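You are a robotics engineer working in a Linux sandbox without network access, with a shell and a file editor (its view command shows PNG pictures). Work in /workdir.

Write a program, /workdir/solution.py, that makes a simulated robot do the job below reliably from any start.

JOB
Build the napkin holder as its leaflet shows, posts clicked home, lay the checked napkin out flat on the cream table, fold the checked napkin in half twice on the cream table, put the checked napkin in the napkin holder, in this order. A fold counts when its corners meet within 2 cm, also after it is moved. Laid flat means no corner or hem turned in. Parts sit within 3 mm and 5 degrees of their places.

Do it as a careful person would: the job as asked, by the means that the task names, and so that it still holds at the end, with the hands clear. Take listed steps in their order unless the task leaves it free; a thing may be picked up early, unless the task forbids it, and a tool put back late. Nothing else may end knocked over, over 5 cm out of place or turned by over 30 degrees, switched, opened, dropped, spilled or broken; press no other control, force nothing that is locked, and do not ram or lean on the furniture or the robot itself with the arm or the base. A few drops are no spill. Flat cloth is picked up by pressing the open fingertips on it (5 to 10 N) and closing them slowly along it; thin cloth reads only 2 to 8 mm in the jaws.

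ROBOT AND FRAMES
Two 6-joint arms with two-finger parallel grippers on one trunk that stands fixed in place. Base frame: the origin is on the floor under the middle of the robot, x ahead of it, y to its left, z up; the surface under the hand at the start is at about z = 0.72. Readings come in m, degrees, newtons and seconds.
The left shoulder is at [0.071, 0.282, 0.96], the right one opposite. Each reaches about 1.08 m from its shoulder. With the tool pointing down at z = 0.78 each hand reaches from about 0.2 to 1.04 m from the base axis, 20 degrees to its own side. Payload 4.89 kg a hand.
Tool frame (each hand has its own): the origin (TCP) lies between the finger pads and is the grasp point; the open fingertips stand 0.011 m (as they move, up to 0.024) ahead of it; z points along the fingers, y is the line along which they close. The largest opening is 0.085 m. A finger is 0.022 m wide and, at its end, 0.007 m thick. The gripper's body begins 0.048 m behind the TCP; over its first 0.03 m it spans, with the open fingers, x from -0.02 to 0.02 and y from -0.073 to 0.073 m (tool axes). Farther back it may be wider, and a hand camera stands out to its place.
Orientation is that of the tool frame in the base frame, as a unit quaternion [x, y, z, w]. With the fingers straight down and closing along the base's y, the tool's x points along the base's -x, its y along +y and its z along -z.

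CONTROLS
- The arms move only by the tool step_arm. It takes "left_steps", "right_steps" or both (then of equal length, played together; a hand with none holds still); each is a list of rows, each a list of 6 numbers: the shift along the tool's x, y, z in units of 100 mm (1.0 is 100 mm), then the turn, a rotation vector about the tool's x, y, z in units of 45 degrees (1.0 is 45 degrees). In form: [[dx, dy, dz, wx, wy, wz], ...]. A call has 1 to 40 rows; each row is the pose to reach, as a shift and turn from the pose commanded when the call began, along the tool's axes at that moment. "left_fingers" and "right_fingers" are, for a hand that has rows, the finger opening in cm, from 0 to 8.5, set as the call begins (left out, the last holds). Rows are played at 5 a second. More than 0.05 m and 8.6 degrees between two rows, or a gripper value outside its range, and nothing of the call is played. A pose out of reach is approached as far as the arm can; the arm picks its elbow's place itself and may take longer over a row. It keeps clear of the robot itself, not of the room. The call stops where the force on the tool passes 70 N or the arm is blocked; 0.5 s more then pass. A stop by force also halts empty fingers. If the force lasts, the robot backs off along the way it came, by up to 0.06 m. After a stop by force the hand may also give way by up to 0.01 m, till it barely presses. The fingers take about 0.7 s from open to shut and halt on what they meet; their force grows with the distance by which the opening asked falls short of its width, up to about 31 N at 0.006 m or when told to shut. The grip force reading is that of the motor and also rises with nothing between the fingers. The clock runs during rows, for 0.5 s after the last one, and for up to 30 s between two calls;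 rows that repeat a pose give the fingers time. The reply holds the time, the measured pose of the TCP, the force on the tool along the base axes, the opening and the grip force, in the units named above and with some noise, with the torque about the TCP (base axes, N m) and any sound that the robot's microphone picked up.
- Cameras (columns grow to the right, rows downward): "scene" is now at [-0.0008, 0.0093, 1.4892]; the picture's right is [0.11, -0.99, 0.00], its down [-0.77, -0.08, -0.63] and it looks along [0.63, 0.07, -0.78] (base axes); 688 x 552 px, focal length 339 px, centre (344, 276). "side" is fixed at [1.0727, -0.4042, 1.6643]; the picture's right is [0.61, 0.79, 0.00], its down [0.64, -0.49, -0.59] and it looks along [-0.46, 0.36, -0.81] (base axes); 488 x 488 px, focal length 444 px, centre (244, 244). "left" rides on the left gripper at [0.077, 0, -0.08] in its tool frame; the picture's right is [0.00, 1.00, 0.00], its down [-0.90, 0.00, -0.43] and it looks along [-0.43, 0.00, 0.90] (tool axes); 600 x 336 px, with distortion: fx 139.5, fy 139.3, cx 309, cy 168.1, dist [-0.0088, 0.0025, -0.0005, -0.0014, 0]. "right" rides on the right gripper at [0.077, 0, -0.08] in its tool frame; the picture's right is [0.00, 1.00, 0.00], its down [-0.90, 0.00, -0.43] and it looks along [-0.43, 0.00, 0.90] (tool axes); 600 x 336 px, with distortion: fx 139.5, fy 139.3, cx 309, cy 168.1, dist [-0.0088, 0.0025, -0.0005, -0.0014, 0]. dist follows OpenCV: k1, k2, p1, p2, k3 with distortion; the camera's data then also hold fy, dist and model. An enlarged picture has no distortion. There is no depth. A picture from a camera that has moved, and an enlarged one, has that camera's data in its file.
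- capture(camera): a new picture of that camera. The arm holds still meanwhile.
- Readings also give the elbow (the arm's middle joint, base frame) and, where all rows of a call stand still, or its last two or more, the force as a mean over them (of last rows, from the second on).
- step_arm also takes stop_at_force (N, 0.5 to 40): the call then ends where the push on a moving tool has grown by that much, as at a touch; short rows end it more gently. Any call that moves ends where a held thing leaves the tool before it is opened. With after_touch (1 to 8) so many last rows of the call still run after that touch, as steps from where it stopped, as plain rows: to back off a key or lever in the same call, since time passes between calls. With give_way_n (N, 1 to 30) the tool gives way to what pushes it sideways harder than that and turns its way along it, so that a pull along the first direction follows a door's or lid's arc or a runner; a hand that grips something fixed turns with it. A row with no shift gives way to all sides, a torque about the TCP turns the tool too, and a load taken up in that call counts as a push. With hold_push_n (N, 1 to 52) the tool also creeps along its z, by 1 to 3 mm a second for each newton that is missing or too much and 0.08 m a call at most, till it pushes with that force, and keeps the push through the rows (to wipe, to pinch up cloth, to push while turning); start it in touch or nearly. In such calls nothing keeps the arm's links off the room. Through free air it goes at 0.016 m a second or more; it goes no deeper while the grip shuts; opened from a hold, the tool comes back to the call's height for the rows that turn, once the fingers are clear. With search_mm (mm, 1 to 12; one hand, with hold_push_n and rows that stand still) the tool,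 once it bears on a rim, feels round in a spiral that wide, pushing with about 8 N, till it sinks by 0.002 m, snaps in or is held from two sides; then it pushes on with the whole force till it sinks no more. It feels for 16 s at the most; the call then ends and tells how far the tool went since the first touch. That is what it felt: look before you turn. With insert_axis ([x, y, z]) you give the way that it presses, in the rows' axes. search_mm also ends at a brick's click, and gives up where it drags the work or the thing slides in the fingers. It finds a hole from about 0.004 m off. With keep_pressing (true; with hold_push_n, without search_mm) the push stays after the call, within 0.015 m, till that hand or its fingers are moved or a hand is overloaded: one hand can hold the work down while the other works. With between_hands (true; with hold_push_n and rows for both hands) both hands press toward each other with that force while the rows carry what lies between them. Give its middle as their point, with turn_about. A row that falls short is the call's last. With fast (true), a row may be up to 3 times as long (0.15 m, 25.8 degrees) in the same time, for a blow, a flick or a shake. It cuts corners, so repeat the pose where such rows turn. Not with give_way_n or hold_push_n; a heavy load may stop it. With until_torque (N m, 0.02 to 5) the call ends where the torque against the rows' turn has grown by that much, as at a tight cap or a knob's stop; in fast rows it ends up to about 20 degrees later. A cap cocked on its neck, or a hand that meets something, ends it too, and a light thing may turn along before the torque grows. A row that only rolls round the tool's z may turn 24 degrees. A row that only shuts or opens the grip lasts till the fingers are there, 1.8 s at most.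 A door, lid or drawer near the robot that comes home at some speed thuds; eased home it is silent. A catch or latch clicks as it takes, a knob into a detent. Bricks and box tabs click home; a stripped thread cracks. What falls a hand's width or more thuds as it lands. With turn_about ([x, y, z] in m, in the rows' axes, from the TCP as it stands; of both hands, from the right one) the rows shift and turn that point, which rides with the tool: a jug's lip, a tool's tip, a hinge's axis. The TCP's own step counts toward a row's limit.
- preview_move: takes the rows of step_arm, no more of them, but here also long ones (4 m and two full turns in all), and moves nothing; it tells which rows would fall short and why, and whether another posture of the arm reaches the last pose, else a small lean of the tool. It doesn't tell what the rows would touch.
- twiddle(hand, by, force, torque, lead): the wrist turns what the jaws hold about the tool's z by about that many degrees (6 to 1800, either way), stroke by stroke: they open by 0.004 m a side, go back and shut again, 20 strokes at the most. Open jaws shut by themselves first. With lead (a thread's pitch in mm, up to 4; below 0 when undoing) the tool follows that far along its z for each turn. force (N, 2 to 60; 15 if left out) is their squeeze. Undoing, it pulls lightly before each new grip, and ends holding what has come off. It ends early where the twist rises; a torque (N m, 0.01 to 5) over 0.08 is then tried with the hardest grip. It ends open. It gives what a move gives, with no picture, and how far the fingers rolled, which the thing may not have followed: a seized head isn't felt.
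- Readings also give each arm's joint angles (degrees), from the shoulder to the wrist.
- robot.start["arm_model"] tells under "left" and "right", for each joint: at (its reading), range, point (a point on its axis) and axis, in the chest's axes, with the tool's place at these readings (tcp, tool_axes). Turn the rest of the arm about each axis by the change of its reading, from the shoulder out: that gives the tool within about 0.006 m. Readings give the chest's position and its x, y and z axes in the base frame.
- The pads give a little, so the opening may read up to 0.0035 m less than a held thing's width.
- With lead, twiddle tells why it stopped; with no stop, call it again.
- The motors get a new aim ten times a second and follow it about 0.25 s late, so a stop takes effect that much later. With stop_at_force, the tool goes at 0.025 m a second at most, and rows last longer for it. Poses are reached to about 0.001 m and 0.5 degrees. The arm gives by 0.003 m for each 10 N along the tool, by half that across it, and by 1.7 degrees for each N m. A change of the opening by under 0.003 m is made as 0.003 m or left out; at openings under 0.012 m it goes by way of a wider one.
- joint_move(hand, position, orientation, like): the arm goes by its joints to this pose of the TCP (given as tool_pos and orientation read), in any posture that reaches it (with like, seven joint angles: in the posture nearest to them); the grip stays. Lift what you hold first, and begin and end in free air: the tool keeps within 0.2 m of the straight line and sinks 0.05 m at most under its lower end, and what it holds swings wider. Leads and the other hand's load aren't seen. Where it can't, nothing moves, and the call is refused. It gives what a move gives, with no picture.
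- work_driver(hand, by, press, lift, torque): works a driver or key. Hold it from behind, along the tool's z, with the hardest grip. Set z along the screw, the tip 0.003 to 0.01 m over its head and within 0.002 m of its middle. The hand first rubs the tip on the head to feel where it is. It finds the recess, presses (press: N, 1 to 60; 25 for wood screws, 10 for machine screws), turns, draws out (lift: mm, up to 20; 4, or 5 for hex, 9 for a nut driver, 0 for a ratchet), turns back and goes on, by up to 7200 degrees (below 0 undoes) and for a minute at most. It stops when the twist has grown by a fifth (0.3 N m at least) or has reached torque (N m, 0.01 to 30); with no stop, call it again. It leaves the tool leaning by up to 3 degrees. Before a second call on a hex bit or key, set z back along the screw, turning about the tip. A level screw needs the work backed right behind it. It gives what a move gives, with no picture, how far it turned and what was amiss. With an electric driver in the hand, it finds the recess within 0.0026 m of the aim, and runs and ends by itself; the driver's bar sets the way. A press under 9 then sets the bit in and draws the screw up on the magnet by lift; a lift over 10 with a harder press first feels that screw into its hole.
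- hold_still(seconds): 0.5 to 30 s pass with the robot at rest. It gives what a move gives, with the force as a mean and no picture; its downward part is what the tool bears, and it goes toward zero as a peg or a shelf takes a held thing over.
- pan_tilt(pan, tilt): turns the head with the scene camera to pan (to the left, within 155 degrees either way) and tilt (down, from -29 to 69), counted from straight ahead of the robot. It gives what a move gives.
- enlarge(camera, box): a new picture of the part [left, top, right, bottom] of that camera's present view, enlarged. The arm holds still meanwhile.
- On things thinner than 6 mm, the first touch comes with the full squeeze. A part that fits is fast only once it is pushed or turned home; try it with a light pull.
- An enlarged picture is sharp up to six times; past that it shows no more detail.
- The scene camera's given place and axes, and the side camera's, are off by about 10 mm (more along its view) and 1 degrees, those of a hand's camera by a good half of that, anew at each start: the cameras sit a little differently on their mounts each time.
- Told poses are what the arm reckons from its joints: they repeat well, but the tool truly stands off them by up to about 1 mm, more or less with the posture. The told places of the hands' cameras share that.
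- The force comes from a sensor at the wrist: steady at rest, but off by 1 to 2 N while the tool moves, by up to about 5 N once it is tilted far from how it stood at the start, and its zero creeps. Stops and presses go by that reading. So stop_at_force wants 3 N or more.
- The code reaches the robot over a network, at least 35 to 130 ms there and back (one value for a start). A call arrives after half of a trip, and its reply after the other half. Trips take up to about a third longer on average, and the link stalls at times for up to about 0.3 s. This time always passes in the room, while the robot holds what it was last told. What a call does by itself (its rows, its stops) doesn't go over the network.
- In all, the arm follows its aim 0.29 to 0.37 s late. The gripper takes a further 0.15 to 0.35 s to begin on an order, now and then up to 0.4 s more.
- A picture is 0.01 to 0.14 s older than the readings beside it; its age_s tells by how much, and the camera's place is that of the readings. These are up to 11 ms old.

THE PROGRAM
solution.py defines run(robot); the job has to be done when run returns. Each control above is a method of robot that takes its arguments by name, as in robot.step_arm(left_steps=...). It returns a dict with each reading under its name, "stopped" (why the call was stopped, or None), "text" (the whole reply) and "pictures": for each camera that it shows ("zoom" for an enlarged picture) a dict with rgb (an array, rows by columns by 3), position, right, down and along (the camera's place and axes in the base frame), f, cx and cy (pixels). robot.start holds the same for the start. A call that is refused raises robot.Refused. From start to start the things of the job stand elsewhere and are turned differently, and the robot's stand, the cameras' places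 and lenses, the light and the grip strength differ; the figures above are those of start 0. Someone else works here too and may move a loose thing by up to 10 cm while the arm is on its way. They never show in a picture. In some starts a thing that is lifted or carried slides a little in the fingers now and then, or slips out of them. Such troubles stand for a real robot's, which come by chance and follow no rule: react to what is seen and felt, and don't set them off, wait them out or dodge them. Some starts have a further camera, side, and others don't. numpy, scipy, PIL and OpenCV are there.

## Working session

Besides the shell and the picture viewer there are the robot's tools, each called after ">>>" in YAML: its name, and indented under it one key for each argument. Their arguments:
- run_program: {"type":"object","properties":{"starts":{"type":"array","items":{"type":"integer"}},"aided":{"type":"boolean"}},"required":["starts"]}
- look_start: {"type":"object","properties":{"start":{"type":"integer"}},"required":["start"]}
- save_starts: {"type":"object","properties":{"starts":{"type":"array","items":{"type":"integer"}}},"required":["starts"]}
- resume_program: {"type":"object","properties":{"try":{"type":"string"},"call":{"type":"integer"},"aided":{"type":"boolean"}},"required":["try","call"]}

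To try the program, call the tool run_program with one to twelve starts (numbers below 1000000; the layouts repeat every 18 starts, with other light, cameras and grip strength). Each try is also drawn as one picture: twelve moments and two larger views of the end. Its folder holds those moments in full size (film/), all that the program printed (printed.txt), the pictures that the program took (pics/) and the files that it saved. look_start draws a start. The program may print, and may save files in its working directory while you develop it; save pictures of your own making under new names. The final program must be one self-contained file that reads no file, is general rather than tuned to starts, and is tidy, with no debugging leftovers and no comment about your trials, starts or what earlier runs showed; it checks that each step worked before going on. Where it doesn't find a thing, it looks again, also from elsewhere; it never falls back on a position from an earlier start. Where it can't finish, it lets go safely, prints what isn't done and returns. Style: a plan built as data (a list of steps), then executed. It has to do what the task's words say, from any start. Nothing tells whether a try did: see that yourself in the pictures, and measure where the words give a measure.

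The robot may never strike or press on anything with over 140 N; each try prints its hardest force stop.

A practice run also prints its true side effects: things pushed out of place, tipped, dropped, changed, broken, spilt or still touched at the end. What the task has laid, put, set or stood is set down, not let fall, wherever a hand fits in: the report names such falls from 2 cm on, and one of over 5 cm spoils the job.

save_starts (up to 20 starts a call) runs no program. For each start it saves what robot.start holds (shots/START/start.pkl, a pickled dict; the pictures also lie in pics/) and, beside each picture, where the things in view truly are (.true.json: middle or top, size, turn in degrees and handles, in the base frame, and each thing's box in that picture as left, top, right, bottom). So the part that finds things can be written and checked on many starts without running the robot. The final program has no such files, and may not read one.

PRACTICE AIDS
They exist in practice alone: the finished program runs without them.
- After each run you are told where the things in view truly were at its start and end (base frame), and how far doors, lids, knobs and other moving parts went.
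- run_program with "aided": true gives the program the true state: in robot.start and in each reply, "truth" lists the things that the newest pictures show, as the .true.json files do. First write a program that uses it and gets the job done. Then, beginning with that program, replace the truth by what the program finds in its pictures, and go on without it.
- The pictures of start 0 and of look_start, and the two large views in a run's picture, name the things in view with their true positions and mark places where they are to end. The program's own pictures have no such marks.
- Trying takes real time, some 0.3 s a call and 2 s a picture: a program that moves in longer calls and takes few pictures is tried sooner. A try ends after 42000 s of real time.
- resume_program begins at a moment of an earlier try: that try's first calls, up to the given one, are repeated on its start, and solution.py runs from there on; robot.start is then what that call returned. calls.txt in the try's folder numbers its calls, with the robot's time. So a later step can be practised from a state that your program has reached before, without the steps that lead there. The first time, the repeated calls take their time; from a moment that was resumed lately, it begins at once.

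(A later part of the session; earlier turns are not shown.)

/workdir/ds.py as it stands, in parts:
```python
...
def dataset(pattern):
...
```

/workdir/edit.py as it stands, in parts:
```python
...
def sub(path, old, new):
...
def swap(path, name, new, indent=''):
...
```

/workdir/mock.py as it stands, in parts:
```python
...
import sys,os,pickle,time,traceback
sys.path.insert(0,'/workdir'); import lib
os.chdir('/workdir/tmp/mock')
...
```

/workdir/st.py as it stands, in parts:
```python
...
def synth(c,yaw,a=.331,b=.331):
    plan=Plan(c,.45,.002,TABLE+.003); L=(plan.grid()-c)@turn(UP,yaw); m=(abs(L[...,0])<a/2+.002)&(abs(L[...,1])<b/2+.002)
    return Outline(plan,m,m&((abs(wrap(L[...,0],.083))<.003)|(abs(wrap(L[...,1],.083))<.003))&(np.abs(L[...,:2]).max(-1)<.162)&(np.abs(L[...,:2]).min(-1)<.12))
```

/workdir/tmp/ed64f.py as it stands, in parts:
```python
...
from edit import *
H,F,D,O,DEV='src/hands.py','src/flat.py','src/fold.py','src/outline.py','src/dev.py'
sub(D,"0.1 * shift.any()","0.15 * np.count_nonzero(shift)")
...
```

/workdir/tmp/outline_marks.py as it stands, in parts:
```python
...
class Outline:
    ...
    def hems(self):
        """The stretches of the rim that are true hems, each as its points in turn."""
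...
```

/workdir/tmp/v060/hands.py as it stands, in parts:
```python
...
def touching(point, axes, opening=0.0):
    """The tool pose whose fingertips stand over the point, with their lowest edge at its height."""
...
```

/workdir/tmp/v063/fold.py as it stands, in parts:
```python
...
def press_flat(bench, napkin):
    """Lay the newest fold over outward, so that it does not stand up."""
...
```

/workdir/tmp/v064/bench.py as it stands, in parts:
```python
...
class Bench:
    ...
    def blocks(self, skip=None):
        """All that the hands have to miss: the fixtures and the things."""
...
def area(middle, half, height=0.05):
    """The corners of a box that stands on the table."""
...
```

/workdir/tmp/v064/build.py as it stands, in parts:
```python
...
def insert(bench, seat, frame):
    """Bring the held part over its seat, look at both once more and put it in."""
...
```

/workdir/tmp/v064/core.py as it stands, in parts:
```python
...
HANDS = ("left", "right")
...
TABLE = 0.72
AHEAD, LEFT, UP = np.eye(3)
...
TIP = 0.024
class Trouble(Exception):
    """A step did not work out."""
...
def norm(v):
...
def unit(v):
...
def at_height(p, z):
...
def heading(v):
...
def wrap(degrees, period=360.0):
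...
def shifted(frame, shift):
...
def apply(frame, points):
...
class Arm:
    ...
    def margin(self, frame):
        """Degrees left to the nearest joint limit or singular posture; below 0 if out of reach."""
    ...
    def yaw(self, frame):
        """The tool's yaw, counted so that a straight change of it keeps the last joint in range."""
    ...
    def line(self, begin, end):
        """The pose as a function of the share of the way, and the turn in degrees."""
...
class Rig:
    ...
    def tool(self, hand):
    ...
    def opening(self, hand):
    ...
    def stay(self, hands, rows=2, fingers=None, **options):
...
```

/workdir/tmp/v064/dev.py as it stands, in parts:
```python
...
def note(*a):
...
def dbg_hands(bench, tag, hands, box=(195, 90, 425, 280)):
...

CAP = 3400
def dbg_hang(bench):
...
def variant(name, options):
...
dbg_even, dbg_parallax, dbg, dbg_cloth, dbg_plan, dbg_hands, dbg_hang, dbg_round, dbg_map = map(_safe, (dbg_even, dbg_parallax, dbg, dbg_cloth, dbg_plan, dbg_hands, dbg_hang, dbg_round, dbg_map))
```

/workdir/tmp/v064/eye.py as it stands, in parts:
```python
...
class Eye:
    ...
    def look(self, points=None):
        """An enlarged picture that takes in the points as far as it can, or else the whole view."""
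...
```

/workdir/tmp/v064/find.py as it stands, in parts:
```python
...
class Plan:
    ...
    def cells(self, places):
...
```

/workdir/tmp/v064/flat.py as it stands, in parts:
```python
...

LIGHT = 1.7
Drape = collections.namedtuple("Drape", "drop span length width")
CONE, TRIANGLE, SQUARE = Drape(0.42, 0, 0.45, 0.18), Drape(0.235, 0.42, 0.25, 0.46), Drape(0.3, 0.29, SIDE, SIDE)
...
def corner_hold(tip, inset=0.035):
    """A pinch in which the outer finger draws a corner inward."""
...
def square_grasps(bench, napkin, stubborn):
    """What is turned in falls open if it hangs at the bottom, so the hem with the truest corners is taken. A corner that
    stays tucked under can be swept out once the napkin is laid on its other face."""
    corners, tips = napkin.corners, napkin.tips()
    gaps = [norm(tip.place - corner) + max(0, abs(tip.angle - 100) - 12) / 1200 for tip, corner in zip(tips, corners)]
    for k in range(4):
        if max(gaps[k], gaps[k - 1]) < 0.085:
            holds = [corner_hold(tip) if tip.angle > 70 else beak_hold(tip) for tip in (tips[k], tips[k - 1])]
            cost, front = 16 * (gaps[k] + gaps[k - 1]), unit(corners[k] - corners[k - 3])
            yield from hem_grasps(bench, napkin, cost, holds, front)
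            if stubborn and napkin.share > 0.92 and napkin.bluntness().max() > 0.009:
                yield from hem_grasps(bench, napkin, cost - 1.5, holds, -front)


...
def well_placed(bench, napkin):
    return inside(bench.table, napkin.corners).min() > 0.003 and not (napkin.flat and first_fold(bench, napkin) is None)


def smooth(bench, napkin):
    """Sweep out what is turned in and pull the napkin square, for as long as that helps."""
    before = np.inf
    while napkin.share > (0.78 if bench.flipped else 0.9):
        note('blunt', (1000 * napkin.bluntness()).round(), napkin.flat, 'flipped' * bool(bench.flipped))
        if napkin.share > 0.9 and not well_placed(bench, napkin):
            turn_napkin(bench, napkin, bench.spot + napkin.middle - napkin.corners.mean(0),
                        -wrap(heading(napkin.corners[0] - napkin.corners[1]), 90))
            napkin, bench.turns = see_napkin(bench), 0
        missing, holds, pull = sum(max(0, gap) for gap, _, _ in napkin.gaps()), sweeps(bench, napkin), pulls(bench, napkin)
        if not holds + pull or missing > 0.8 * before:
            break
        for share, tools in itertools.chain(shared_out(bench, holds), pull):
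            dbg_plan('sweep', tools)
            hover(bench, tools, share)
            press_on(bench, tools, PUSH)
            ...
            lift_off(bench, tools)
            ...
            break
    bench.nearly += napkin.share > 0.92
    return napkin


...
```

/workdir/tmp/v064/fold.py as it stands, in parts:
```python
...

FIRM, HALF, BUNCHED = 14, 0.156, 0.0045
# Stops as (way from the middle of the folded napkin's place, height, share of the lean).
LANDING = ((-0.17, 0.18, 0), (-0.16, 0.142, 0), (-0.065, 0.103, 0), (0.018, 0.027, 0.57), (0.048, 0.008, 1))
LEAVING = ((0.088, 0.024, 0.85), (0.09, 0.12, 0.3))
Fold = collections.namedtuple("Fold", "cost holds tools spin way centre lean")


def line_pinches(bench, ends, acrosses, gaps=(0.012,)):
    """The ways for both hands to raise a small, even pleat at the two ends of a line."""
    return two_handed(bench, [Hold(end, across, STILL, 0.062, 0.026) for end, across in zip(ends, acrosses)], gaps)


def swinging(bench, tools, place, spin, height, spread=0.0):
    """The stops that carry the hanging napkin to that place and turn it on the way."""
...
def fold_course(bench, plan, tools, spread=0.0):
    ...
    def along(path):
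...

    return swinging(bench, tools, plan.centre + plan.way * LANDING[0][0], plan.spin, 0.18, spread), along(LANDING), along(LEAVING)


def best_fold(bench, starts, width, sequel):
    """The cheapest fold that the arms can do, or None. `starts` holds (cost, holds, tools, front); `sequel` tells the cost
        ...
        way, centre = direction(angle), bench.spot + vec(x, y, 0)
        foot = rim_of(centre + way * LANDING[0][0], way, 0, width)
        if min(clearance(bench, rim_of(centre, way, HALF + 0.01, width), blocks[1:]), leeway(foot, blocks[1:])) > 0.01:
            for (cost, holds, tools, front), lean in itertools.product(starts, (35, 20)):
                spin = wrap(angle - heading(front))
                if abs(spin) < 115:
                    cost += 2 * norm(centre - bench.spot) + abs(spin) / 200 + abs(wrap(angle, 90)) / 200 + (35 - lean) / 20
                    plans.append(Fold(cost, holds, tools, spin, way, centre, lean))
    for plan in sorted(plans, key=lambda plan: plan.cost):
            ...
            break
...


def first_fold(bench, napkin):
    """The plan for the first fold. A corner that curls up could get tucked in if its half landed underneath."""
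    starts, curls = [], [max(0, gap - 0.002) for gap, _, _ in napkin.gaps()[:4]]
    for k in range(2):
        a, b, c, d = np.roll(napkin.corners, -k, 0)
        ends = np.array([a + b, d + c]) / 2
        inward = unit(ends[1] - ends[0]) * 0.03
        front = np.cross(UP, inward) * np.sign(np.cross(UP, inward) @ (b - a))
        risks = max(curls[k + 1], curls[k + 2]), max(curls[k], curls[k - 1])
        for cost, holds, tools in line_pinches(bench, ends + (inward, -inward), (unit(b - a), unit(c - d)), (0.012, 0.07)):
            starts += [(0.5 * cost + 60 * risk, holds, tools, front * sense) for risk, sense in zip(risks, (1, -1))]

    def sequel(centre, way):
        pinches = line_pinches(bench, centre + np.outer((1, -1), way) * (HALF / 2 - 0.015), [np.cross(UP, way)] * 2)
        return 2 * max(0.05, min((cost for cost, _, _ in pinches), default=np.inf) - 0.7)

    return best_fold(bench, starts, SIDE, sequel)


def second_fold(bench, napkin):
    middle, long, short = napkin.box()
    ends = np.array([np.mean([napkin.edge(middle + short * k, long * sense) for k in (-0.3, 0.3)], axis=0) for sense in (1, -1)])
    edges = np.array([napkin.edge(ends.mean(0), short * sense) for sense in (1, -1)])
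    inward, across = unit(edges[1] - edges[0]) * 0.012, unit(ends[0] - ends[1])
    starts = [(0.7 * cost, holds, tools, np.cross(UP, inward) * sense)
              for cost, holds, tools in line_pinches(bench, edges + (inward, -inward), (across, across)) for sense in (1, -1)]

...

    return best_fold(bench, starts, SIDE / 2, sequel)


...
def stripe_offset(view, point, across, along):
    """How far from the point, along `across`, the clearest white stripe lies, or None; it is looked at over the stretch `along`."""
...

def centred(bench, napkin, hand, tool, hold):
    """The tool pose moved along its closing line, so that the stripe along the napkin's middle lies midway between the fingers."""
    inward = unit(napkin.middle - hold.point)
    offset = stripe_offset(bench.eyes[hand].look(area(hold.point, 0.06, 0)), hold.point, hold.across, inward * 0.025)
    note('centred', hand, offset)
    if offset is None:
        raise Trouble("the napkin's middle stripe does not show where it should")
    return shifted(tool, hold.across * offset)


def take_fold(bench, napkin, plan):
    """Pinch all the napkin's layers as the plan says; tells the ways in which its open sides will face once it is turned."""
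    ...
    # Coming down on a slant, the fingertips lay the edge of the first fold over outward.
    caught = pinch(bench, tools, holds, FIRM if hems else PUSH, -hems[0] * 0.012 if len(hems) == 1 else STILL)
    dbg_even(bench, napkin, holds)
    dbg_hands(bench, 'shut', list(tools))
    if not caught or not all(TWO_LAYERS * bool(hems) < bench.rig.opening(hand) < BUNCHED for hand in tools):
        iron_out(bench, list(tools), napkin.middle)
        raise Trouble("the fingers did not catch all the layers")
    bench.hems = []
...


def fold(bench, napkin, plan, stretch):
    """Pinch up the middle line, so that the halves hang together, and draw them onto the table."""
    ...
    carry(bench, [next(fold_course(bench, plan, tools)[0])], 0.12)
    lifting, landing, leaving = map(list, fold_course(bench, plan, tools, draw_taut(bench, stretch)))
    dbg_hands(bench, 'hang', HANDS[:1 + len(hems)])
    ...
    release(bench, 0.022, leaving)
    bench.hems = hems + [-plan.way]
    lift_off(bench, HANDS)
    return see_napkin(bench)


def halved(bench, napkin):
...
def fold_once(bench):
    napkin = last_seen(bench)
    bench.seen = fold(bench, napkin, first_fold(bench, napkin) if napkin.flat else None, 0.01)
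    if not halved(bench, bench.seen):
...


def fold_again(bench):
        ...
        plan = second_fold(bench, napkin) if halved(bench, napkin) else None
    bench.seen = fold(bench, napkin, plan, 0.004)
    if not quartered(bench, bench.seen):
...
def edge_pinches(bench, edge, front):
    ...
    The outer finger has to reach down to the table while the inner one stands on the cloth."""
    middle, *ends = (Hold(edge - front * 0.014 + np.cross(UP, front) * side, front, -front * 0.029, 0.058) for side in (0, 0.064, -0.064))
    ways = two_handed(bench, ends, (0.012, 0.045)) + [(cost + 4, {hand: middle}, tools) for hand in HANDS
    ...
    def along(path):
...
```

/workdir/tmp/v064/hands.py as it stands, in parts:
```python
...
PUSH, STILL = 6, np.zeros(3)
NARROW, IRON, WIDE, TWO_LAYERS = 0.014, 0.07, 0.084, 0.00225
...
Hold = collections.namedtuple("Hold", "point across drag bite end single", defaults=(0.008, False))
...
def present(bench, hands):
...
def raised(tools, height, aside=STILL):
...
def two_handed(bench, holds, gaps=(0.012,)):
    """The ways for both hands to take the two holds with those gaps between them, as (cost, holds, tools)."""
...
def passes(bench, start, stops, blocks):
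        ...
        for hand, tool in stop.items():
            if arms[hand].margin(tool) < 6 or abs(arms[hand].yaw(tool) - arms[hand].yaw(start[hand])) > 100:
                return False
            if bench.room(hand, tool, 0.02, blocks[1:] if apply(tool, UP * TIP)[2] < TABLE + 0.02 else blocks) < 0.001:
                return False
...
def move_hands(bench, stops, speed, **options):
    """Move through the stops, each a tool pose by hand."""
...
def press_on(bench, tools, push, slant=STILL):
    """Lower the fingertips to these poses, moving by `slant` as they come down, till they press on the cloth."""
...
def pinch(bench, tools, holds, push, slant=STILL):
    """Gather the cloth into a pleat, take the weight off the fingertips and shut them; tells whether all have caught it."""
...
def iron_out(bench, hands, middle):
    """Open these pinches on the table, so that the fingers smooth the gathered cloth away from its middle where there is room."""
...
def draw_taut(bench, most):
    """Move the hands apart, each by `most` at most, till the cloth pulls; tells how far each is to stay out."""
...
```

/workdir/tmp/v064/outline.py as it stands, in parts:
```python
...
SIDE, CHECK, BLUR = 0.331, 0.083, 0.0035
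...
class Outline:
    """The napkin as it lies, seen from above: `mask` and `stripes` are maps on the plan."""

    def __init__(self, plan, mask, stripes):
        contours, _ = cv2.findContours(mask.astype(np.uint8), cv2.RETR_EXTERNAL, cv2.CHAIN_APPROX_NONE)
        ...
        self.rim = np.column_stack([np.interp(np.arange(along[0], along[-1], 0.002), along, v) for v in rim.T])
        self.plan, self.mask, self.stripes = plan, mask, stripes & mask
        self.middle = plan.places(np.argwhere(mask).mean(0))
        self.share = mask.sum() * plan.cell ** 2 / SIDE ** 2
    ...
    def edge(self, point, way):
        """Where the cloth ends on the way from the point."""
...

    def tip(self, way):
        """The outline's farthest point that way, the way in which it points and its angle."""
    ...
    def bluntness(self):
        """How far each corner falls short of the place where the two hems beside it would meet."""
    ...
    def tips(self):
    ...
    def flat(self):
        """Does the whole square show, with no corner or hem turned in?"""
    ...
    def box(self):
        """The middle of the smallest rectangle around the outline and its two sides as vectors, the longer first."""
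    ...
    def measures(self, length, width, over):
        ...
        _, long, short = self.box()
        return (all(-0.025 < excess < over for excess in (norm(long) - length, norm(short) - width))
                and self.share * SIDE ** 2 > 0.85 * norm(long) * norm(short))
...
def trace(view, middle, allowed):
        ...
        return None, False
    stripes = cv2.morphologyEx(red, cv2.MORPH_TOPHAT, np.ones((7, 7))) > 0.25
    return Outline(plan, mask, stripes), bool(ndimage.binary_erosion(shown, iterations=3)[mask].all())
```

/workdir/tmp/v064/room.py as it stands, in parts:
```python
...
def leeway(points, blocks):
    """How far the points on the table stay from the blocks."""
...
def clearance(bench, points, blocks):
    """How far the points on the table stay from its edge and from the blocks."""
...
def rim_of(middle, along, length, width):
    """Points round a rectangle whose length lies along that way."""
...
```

```bash
cd /workdir; cat > tmp/e65.py <<'EOF'
import sys; sys.path.insert(0,'/workdir')
from edit import *
O='src/outline.py'
sub(O,'''`mask` and `stripes` are maps on the plan."""

    def __init__(self, plan, mask, stripes):''','''`mask` and `shade` are maps on the plan."""

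    def __init__(self, plan, mask, shade):''')
sub(O,'''        self.plan, self.mask, self.stripes = plan, mask, stripes & mask
''','''        self.plan, self.mask, self.shade = plan, mask, shade
        self.stripes = mask & (cv2.morphologyEx(shade, cv2.MORPH_TOPHAT, np.ones((7, 7))) > 0.25)
''')
sub(O,'''    def tip(self, way):''','''    def paleness(self, way):
        """How much paler than the cloth behind it the hem on that side is."""
        across = np.cross(UP, way)
        hem = np.array([self.edge(self.middle + across * np.ptp(self.rim @ across) * k, way) for k in np.linspace(-0.4, 0.4, 25)])
        outer, inner = (ndimage.map_coordinates(self.shade, self.plan.cells(hem - way * depth).T, order=1) for depth in (0.003, 0.02))
        return np.median(outer) - np.median(inner)

    def tip(self, way):''')
sub(O,'''    stripes = cv2.morphologyEx(red, cv2.MORPH_TOPHAT, np.ones((7, 7))) > 0.25
    return Outline(plan, mask, stripes),''','''    return Outline(plan, mask, red),''')
sub('st.py',"return Outline(plan,m,m&((abs(wrap(L[...,0],.083))<.003)|(abs(wrap(L[...,1],.083))<.003))&(np.abs(L[...,:2]).max(-1)<.162)&(np.abs(L[...,:2]).min(-1)<.12))",
 "return Outline(plan,m,(m&((abs(wrap(L[...,0],.083))<.003)|(abs(wrap(L[...,1],.083))<.003))&(np.abs(L[...,:2]).max(-1)<.162)&(np.abs(L[...,:2]).min(-1)<.12)).astype(np.float32))")
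F='src/fold.py'
sub(F,'''FIRM, HALF, BUNCHED = 14, 0.156, 0.0045
# Stops as (way from the middle of the folded napkin's place, height, share of the lean).
LANDING = ((-0.17, 0.18, 0), (-0.16, 0.142, 0), (-0.065, 0.103, 0), (0.018, 0.027, 0.57), (0.048, 0.008, 1))
LEAVING = ((0.088, 0.024, 0.85), (0.09, 0.12, 0.3))
Fold = collections.namedtuple("Fold", "cost holds tools spin way centre lean")
''','''FIRM, HALF, STRIPE = 14, 0.156, 0.0064
# Stops as (way from the middle of the folded napkin's place, height, share of the lean).
LANDING = ((-0.17, 0.18, 0), (-0.16, 0.142, 0), (-0.065, 0.103, 0), (0.018, 0.027, 0.57))
Manner = collections.namedtuple("Manner", "width stretch leans landing leaving")
# The pleat of the first fold is laid over; that of the second is left standing, to carry the napkin by.
LAID_OVER = Manner(SIDE, 0.01, (35, 20), LANDING + ((0.048, 0.008, 1),), ((0.088, 0.024, 0.85), (0.08, 0.04, 0.3), (0.068, 0.04, 0)))
STANDING = Manner(SIDE / 2, 0.004, (10,), LANDING + ((0.048, 0.005, 1),), ((0.054, 0.04, 1), (0.056, 0.12, 0.3)))
Fold = collections.namedtuple("Fold", "cost holds tools spin way centre lean manner")
''')
sub(F,'''def line_pinches(bench, ends, acrosses, gaps=(0.012,)):
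    """The ways for both hands to raise a small, even pleat at the two ends of a line."""
    return two_handed(bench, [Hold(end, across, STILL, 0.062, 0.026) for end, across in zip(ends, acrosses)], gaps)''',
'''def line_pinches(bench, ends, acrosses, gaps=(0.012,), shut=0.008):
    """The ways for both hands to raise a small, even pleat at the two ends of a line."""
    return two_handed(bench, [Hold(end, across, STILL, 0.058, shut) for end, across in zip(ends, acrosses)], gaps)''')
sub(F,'''    return swinging(bench, tools, plan.centre + plan.way * LANDING[0][0], plan.spin, 0.18, spread), along(LANDING), along(LEAVING)''',
'''    lifting = swinging(bench, tools, plan.centre + plan.way * LANDING[0][0], plan.spin, LANDING[0][1], spread)
    return lifting, along(plan.manner.landing), along(plan.manner.leaving)''')
sub(F,'def best_fold(bench, starts, width, sequel):','def best_fold(bench, starts, manner, sequel):')
sub(F,'''way, 0, width)
        if min(clearance(bench, rim_of(centre, way, HALF + 0.01, width), blocks[1:]), leeway(foot, blocks[1:])) > 0.01:
            for (cost, holds, tools, front), lean in itertools.product(starts, (35, 20)):
                spin = wrap(angle - heading(front))
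                if abs(spin) < 115:
                    cost += 2 * norm(centre - bench.spot) + abs(spin) / 200 + abs(wrap(angle, 90)) / 200 + (35 - lean) / 20
                    plans.append(Fold(cost, holds, tools, spin, way, centre, lean))''','''way, 0, manner.width)
        if min(clearance(bench, rim_of(centre, way, HALF + 0.01, manner.width), blocks[1:]), leeway(foot, blocks[1:])) > 0.01:
            for (cost, holds, tools, front), lean in itertools.product(starts, manner.leans):
                spin = wrap(angle - heading(front))
                if abs(spin) < 115:
                    cost += (2 * norm(centre - bench.spot) + abs(spin) * manner.width / 33 + abs(wrap(angle, 90)) / 200
                             + (manner.leans[0] - lean) / 20)
                    plans.append(Fold(cost, holds, tools, spin, way, centre, lean, manner))''')
swap(F,'first_fold','''
def first_fold(bench, napkin):
    starts = []
    for k in range(2):
        a, b, c, d = np.roll(napkin.corners, -k, 0)
        ends = np.array([a + b, d + c]) / 2
        inward = unit(ends[1] - ends[0]) * 0.03
        for cost, holds, tools in line_pinches(bench, ends + (inward, -inward), (unit(b - a), unit(c - d)), (0.012, 0.07)):
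            starts += [(0.5 * cost, holds, tools, np.cross(UP, inward) * sense) for sense in (1, -1)]

    def sequel(centre, way):
        pinches = line_pinches(bench, centre + np.outer((1, -1), way) * (HALF / 2 - 0.015), [np.cross(UP, way)] * 2)
        return 2 * max(0.05, min((cost for cost, _, _ in pinches), default=np.inf) - 0.7)

    return best_fold(bench, starts, LAID_OVER, sequel)
''')
sub(F,'''(across, across)) for sense in (1, -1)]''','''(across, across), shut=shut) for sense in (1, -1)]''')
sub(F,'''    middle, long, short = napkin.box()
    ends = np.array''','''    middle, long, short = napkin.box()
    shut = variant('fold2', (0.008, 0.02))
    ends = np.array''')
sub(F,'best_fold(bench, starts, SIDE / 2, sequel)','best_fold(bench, starts, STANDING, sequel)')
swap(F,'centred','''
def centred(bench, napkin, hand, tool, hold):
    """The tool pose moved along its closing line, so that the napkin's middle line lies midway between the fingers. That line
    is the edge of the middle stripe which faces the white hem."""
    inward = unit(napkin.middle - hold.point)
    offset = stripe_offset(bench.eyes[hand].look(area(hold.point, 0.06, 0)), hold.point, hold.across, inward * 0.025)
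    white = np.sign(napkin.paleness(hold.across) - napkin.paleness(-hold.across))
    note('centred', hand, offset, round(napkin.paleness(hold.across) - napkin.paleness(-hold.across), 2))
    return tool if offset is None else shifted(tool, hold.across * (offset + white * STRIPE / 2))
''')
sub(F,'''    caught = pinch(bench, tools, holds, FIRM if hems else PUSH, -hems[0] * 0.012 if len(hems) == 1 else STILL)
''','''    caught = pinch(bench, tools, holds, *(FIRM, -hems[0] * 0.008) if len(hems) == 1 else (PUSH, STILL))
''')
sub(F,'''    if not caught or not all(TWO_LAYERS * bool(hems) < bench.rig.opening(hand) < BUNCHED for hand in tools):
        iron_out(bench, list(tools), napkin.middle)
        raise Trouble("the fingers did not catch all the layers")''','''    if not caught:
        iron_out(bench, list(tools), napkin.middle)
        raise Trouble("the fingers did not catch the cloth")''')
sub(F,'def fold(bench, napkin, plan, stretch):','''def press_flat(bench, way):
    """Press the pleat under the fingertips down, which leans that way."""
    bench.rig.stay(HANDS, 1, fingers=0.004)
    tools = {hand: touching(at_height(apply(tool, UP * TIP), TABLE), tool[:3, :3]) for hand, tool in present(bench, HANDS).items()}
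    press_on(bench, tools, PUSH, way * 0.008)
    move_hands(bench, [raised(present(bench, HANDS), 0.06)], 0.12)


def fold(bench, napkin, plan):''')
sub(F,'draw_taut(bench, stretch)','draw_taut(bench, plan.manner.stretch)')
sub(F,'''    bench.hems = hems + [-plan.way]
''','''    bench.hems = hems + [-plan.way]
    if plan.manner is LAID_OVER:
        dbg_hands(bench, 'loose', HANDS[:1])
        press_flat(bench, plan.way)
''')
sub(F,'if napkin.flat else None, 0.01)','if napkin.flat else None)')
sub(F,'fold(bench, napkin, plan, 0.004)','fold(bench, napkin, plan)')
sub(F,'Hold(edge - front * 0.014 + np.cross(UP, front) * side, front, -front * 0.029, 0.058)','Hold(edge - front * 0.01 + np.cross(UP, front) * side, front, -front * 0.021, 0.046)')
sub(O,'-0.025 < excess < over','-0.035 < excess < over')
H='src/hands.py'
sub(H,'''            if arms[hand].margin(tool) < 6 or abs(arms[hand].yaw(tool) - arms[hand].yaw(start[hand])) > 100:
                return False
''','''            if arms[hand].margin(tool) < 6 or abs(arms[hand].yaw(tool) - arms[hand].yaw(start[hand])) > 100 \\
                    or norm((tool[:3, 3] - arms[hand].root)[:2]) < 0.235:
                return False
''')
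L='src/flat.py'
sub(L,'if stubborn and napkin.share > 0.92 and napkin.bluntness().max() > 0.009:','if stubborn and napkin.share > NEARLY:')
sub(L,'bench.nearly += napkin.share > 0.92','bench.nearly += napkin.share > NEARLY')
sub(L,'LIGHT = 1.7\n','LIGHT, NEARLY = 1.7, 0.87\n')
sub(L,'''    corners, tips = napkin.corners, napkin.tips()
''','''    corners, tips = napkin.corners, napkin.tips()
    inset = variant('inset', (0.035, 0.03))
''')
sub(L,'[corner_hold(tip) if tip.angle > 70','[corner_hold(tip, inset) if tip.angle > 70')
sub('src/dev.py','CAP = 3400','CAP = 3600')
EOF
python3 tmp/e65.py && ./mkdev.sh && (N=12 python3 mock.py 7 & N=12 python3 mock.py 13; wait)
```

```text
7 (0.44, -0.105) ok spot [0.57 0.19] holder [ 0.41 -0.18] t 426 cpu 48 0 [] 
      turn [('l', [0.518, 0.328], -56, 15), ('r', [0.605, 0.199], -56, 0)]
      plan turn -135 -68 [0.555 0.195]
      turn [('l', [0.478, 0.217], 74, 0), ('r', [0.631, 0.171], 74, 28)]
      plan turn -135 -68 [0.555 0.195]
      plan sq 1.42 0.75   db push 6 spin 0 way 0 run 0.05 [0.535 0.265]
      blunt [-3. -2. -2. 16.] False 
      plan sq 0.94 0.19   dd push 6 spin 88 way 0 run 0.05 [0.535 0.265]
      blunt [-3. -2. -3. -3.] True 
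      plan 1.0 spin -2 way -90
      plan 0.66 spin 0 way 0
      plan fetch (np.float64(1.22), array([0.  , 0.06, 0.  ]))
      plan 1.01 spin 0 way 0
13 (0.89, 0.045) ok spot [0.83 0.03] holder [ 0.77 -0.13] t 492 cpu 83 0 [] 
      plan sq 0.89 0.75  scrape db push 6 spin 0 way 0 run 0.09 [0.83 0.03]
      blunt [-3. -2. -3. 15.] False 
      turn [('l', [0.9, 0.103], -44, 0), ('r', [0.748, -0.055], -44, 0)]
      plan turn 88 88 [0.79 0.03]
      plan sq 0.37 0.19  scrape dd push 6 spin 0 way 0 run 0.09 [0.83 0.03]
      blunt [-3. -2. -3. -2.] True 
      plan 1.74 spin -2 way 0
      turn [('l', [0.796, 0.19], -25, 0), ('r', [0.703, -0.01], -25, 0)]
      plan turn 90 90 [0.83 0.03]
      plan 1.59 spin 0 way 0
      plan fetch (np.float64(1.7), array([0.  , 0.27, 0.  ]))
      plan 2.2 spin 0 way 0
```

```bash
cd /workdir; cat > tmp/wb2.py <<'EOF'
import sys; sys.path.insert(0,'/workdir')
from st import *
import re
out=[]
for d in sorted(glob.glob('runs/064_*')):
    last=None; seen=set()
    for l in open(d+'/log.txt'):
        m=re.search(r'>> cloth (\d+)',l)
        if m: last=int(m[1])
        m=re.search(r'STEP fold the napkin in half( again)?',l)
        if m and last not in seen:
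            seen.add(last)
            for name,n,v,c,s in dataset(f'{d}/d{last:03d}_cloth.pkl'):
                for j,k in ((1,3),(3,1)):
                    w=at_height(c[0]-c[j]+c[k]-c[2],0)
                    if norm(w)>.5: out.append(round(float(n.paleness(unit(w))-n.paleness(-unit(w))),2))
print(out)
EOF
python3 tmp/wb2.py; mkdir -p tmp/v065; cp src/*.py tmp/v065/
```

```text
[0.71, 0.38, 0.5, 0.25, 0.29, 0.34, 0.32, -0.03, 0.29, -0.08, 0.04, 0.5, 0.44, 0.41, 0.43, 0.41, 0.39, 0.4, 0.38, 0.34, 0.45, 0.39, 0.41, 0.34, 0.48, 0.42, 0.39, 0.42, 0.4, 0.58, 0.28, 0.34, 0.2, 0.36, 0.54, 0.41, 0.42, 0.43, 0.5, 0.38, 0.68, 0.46, 0.34, 0.39, 0.46]
```

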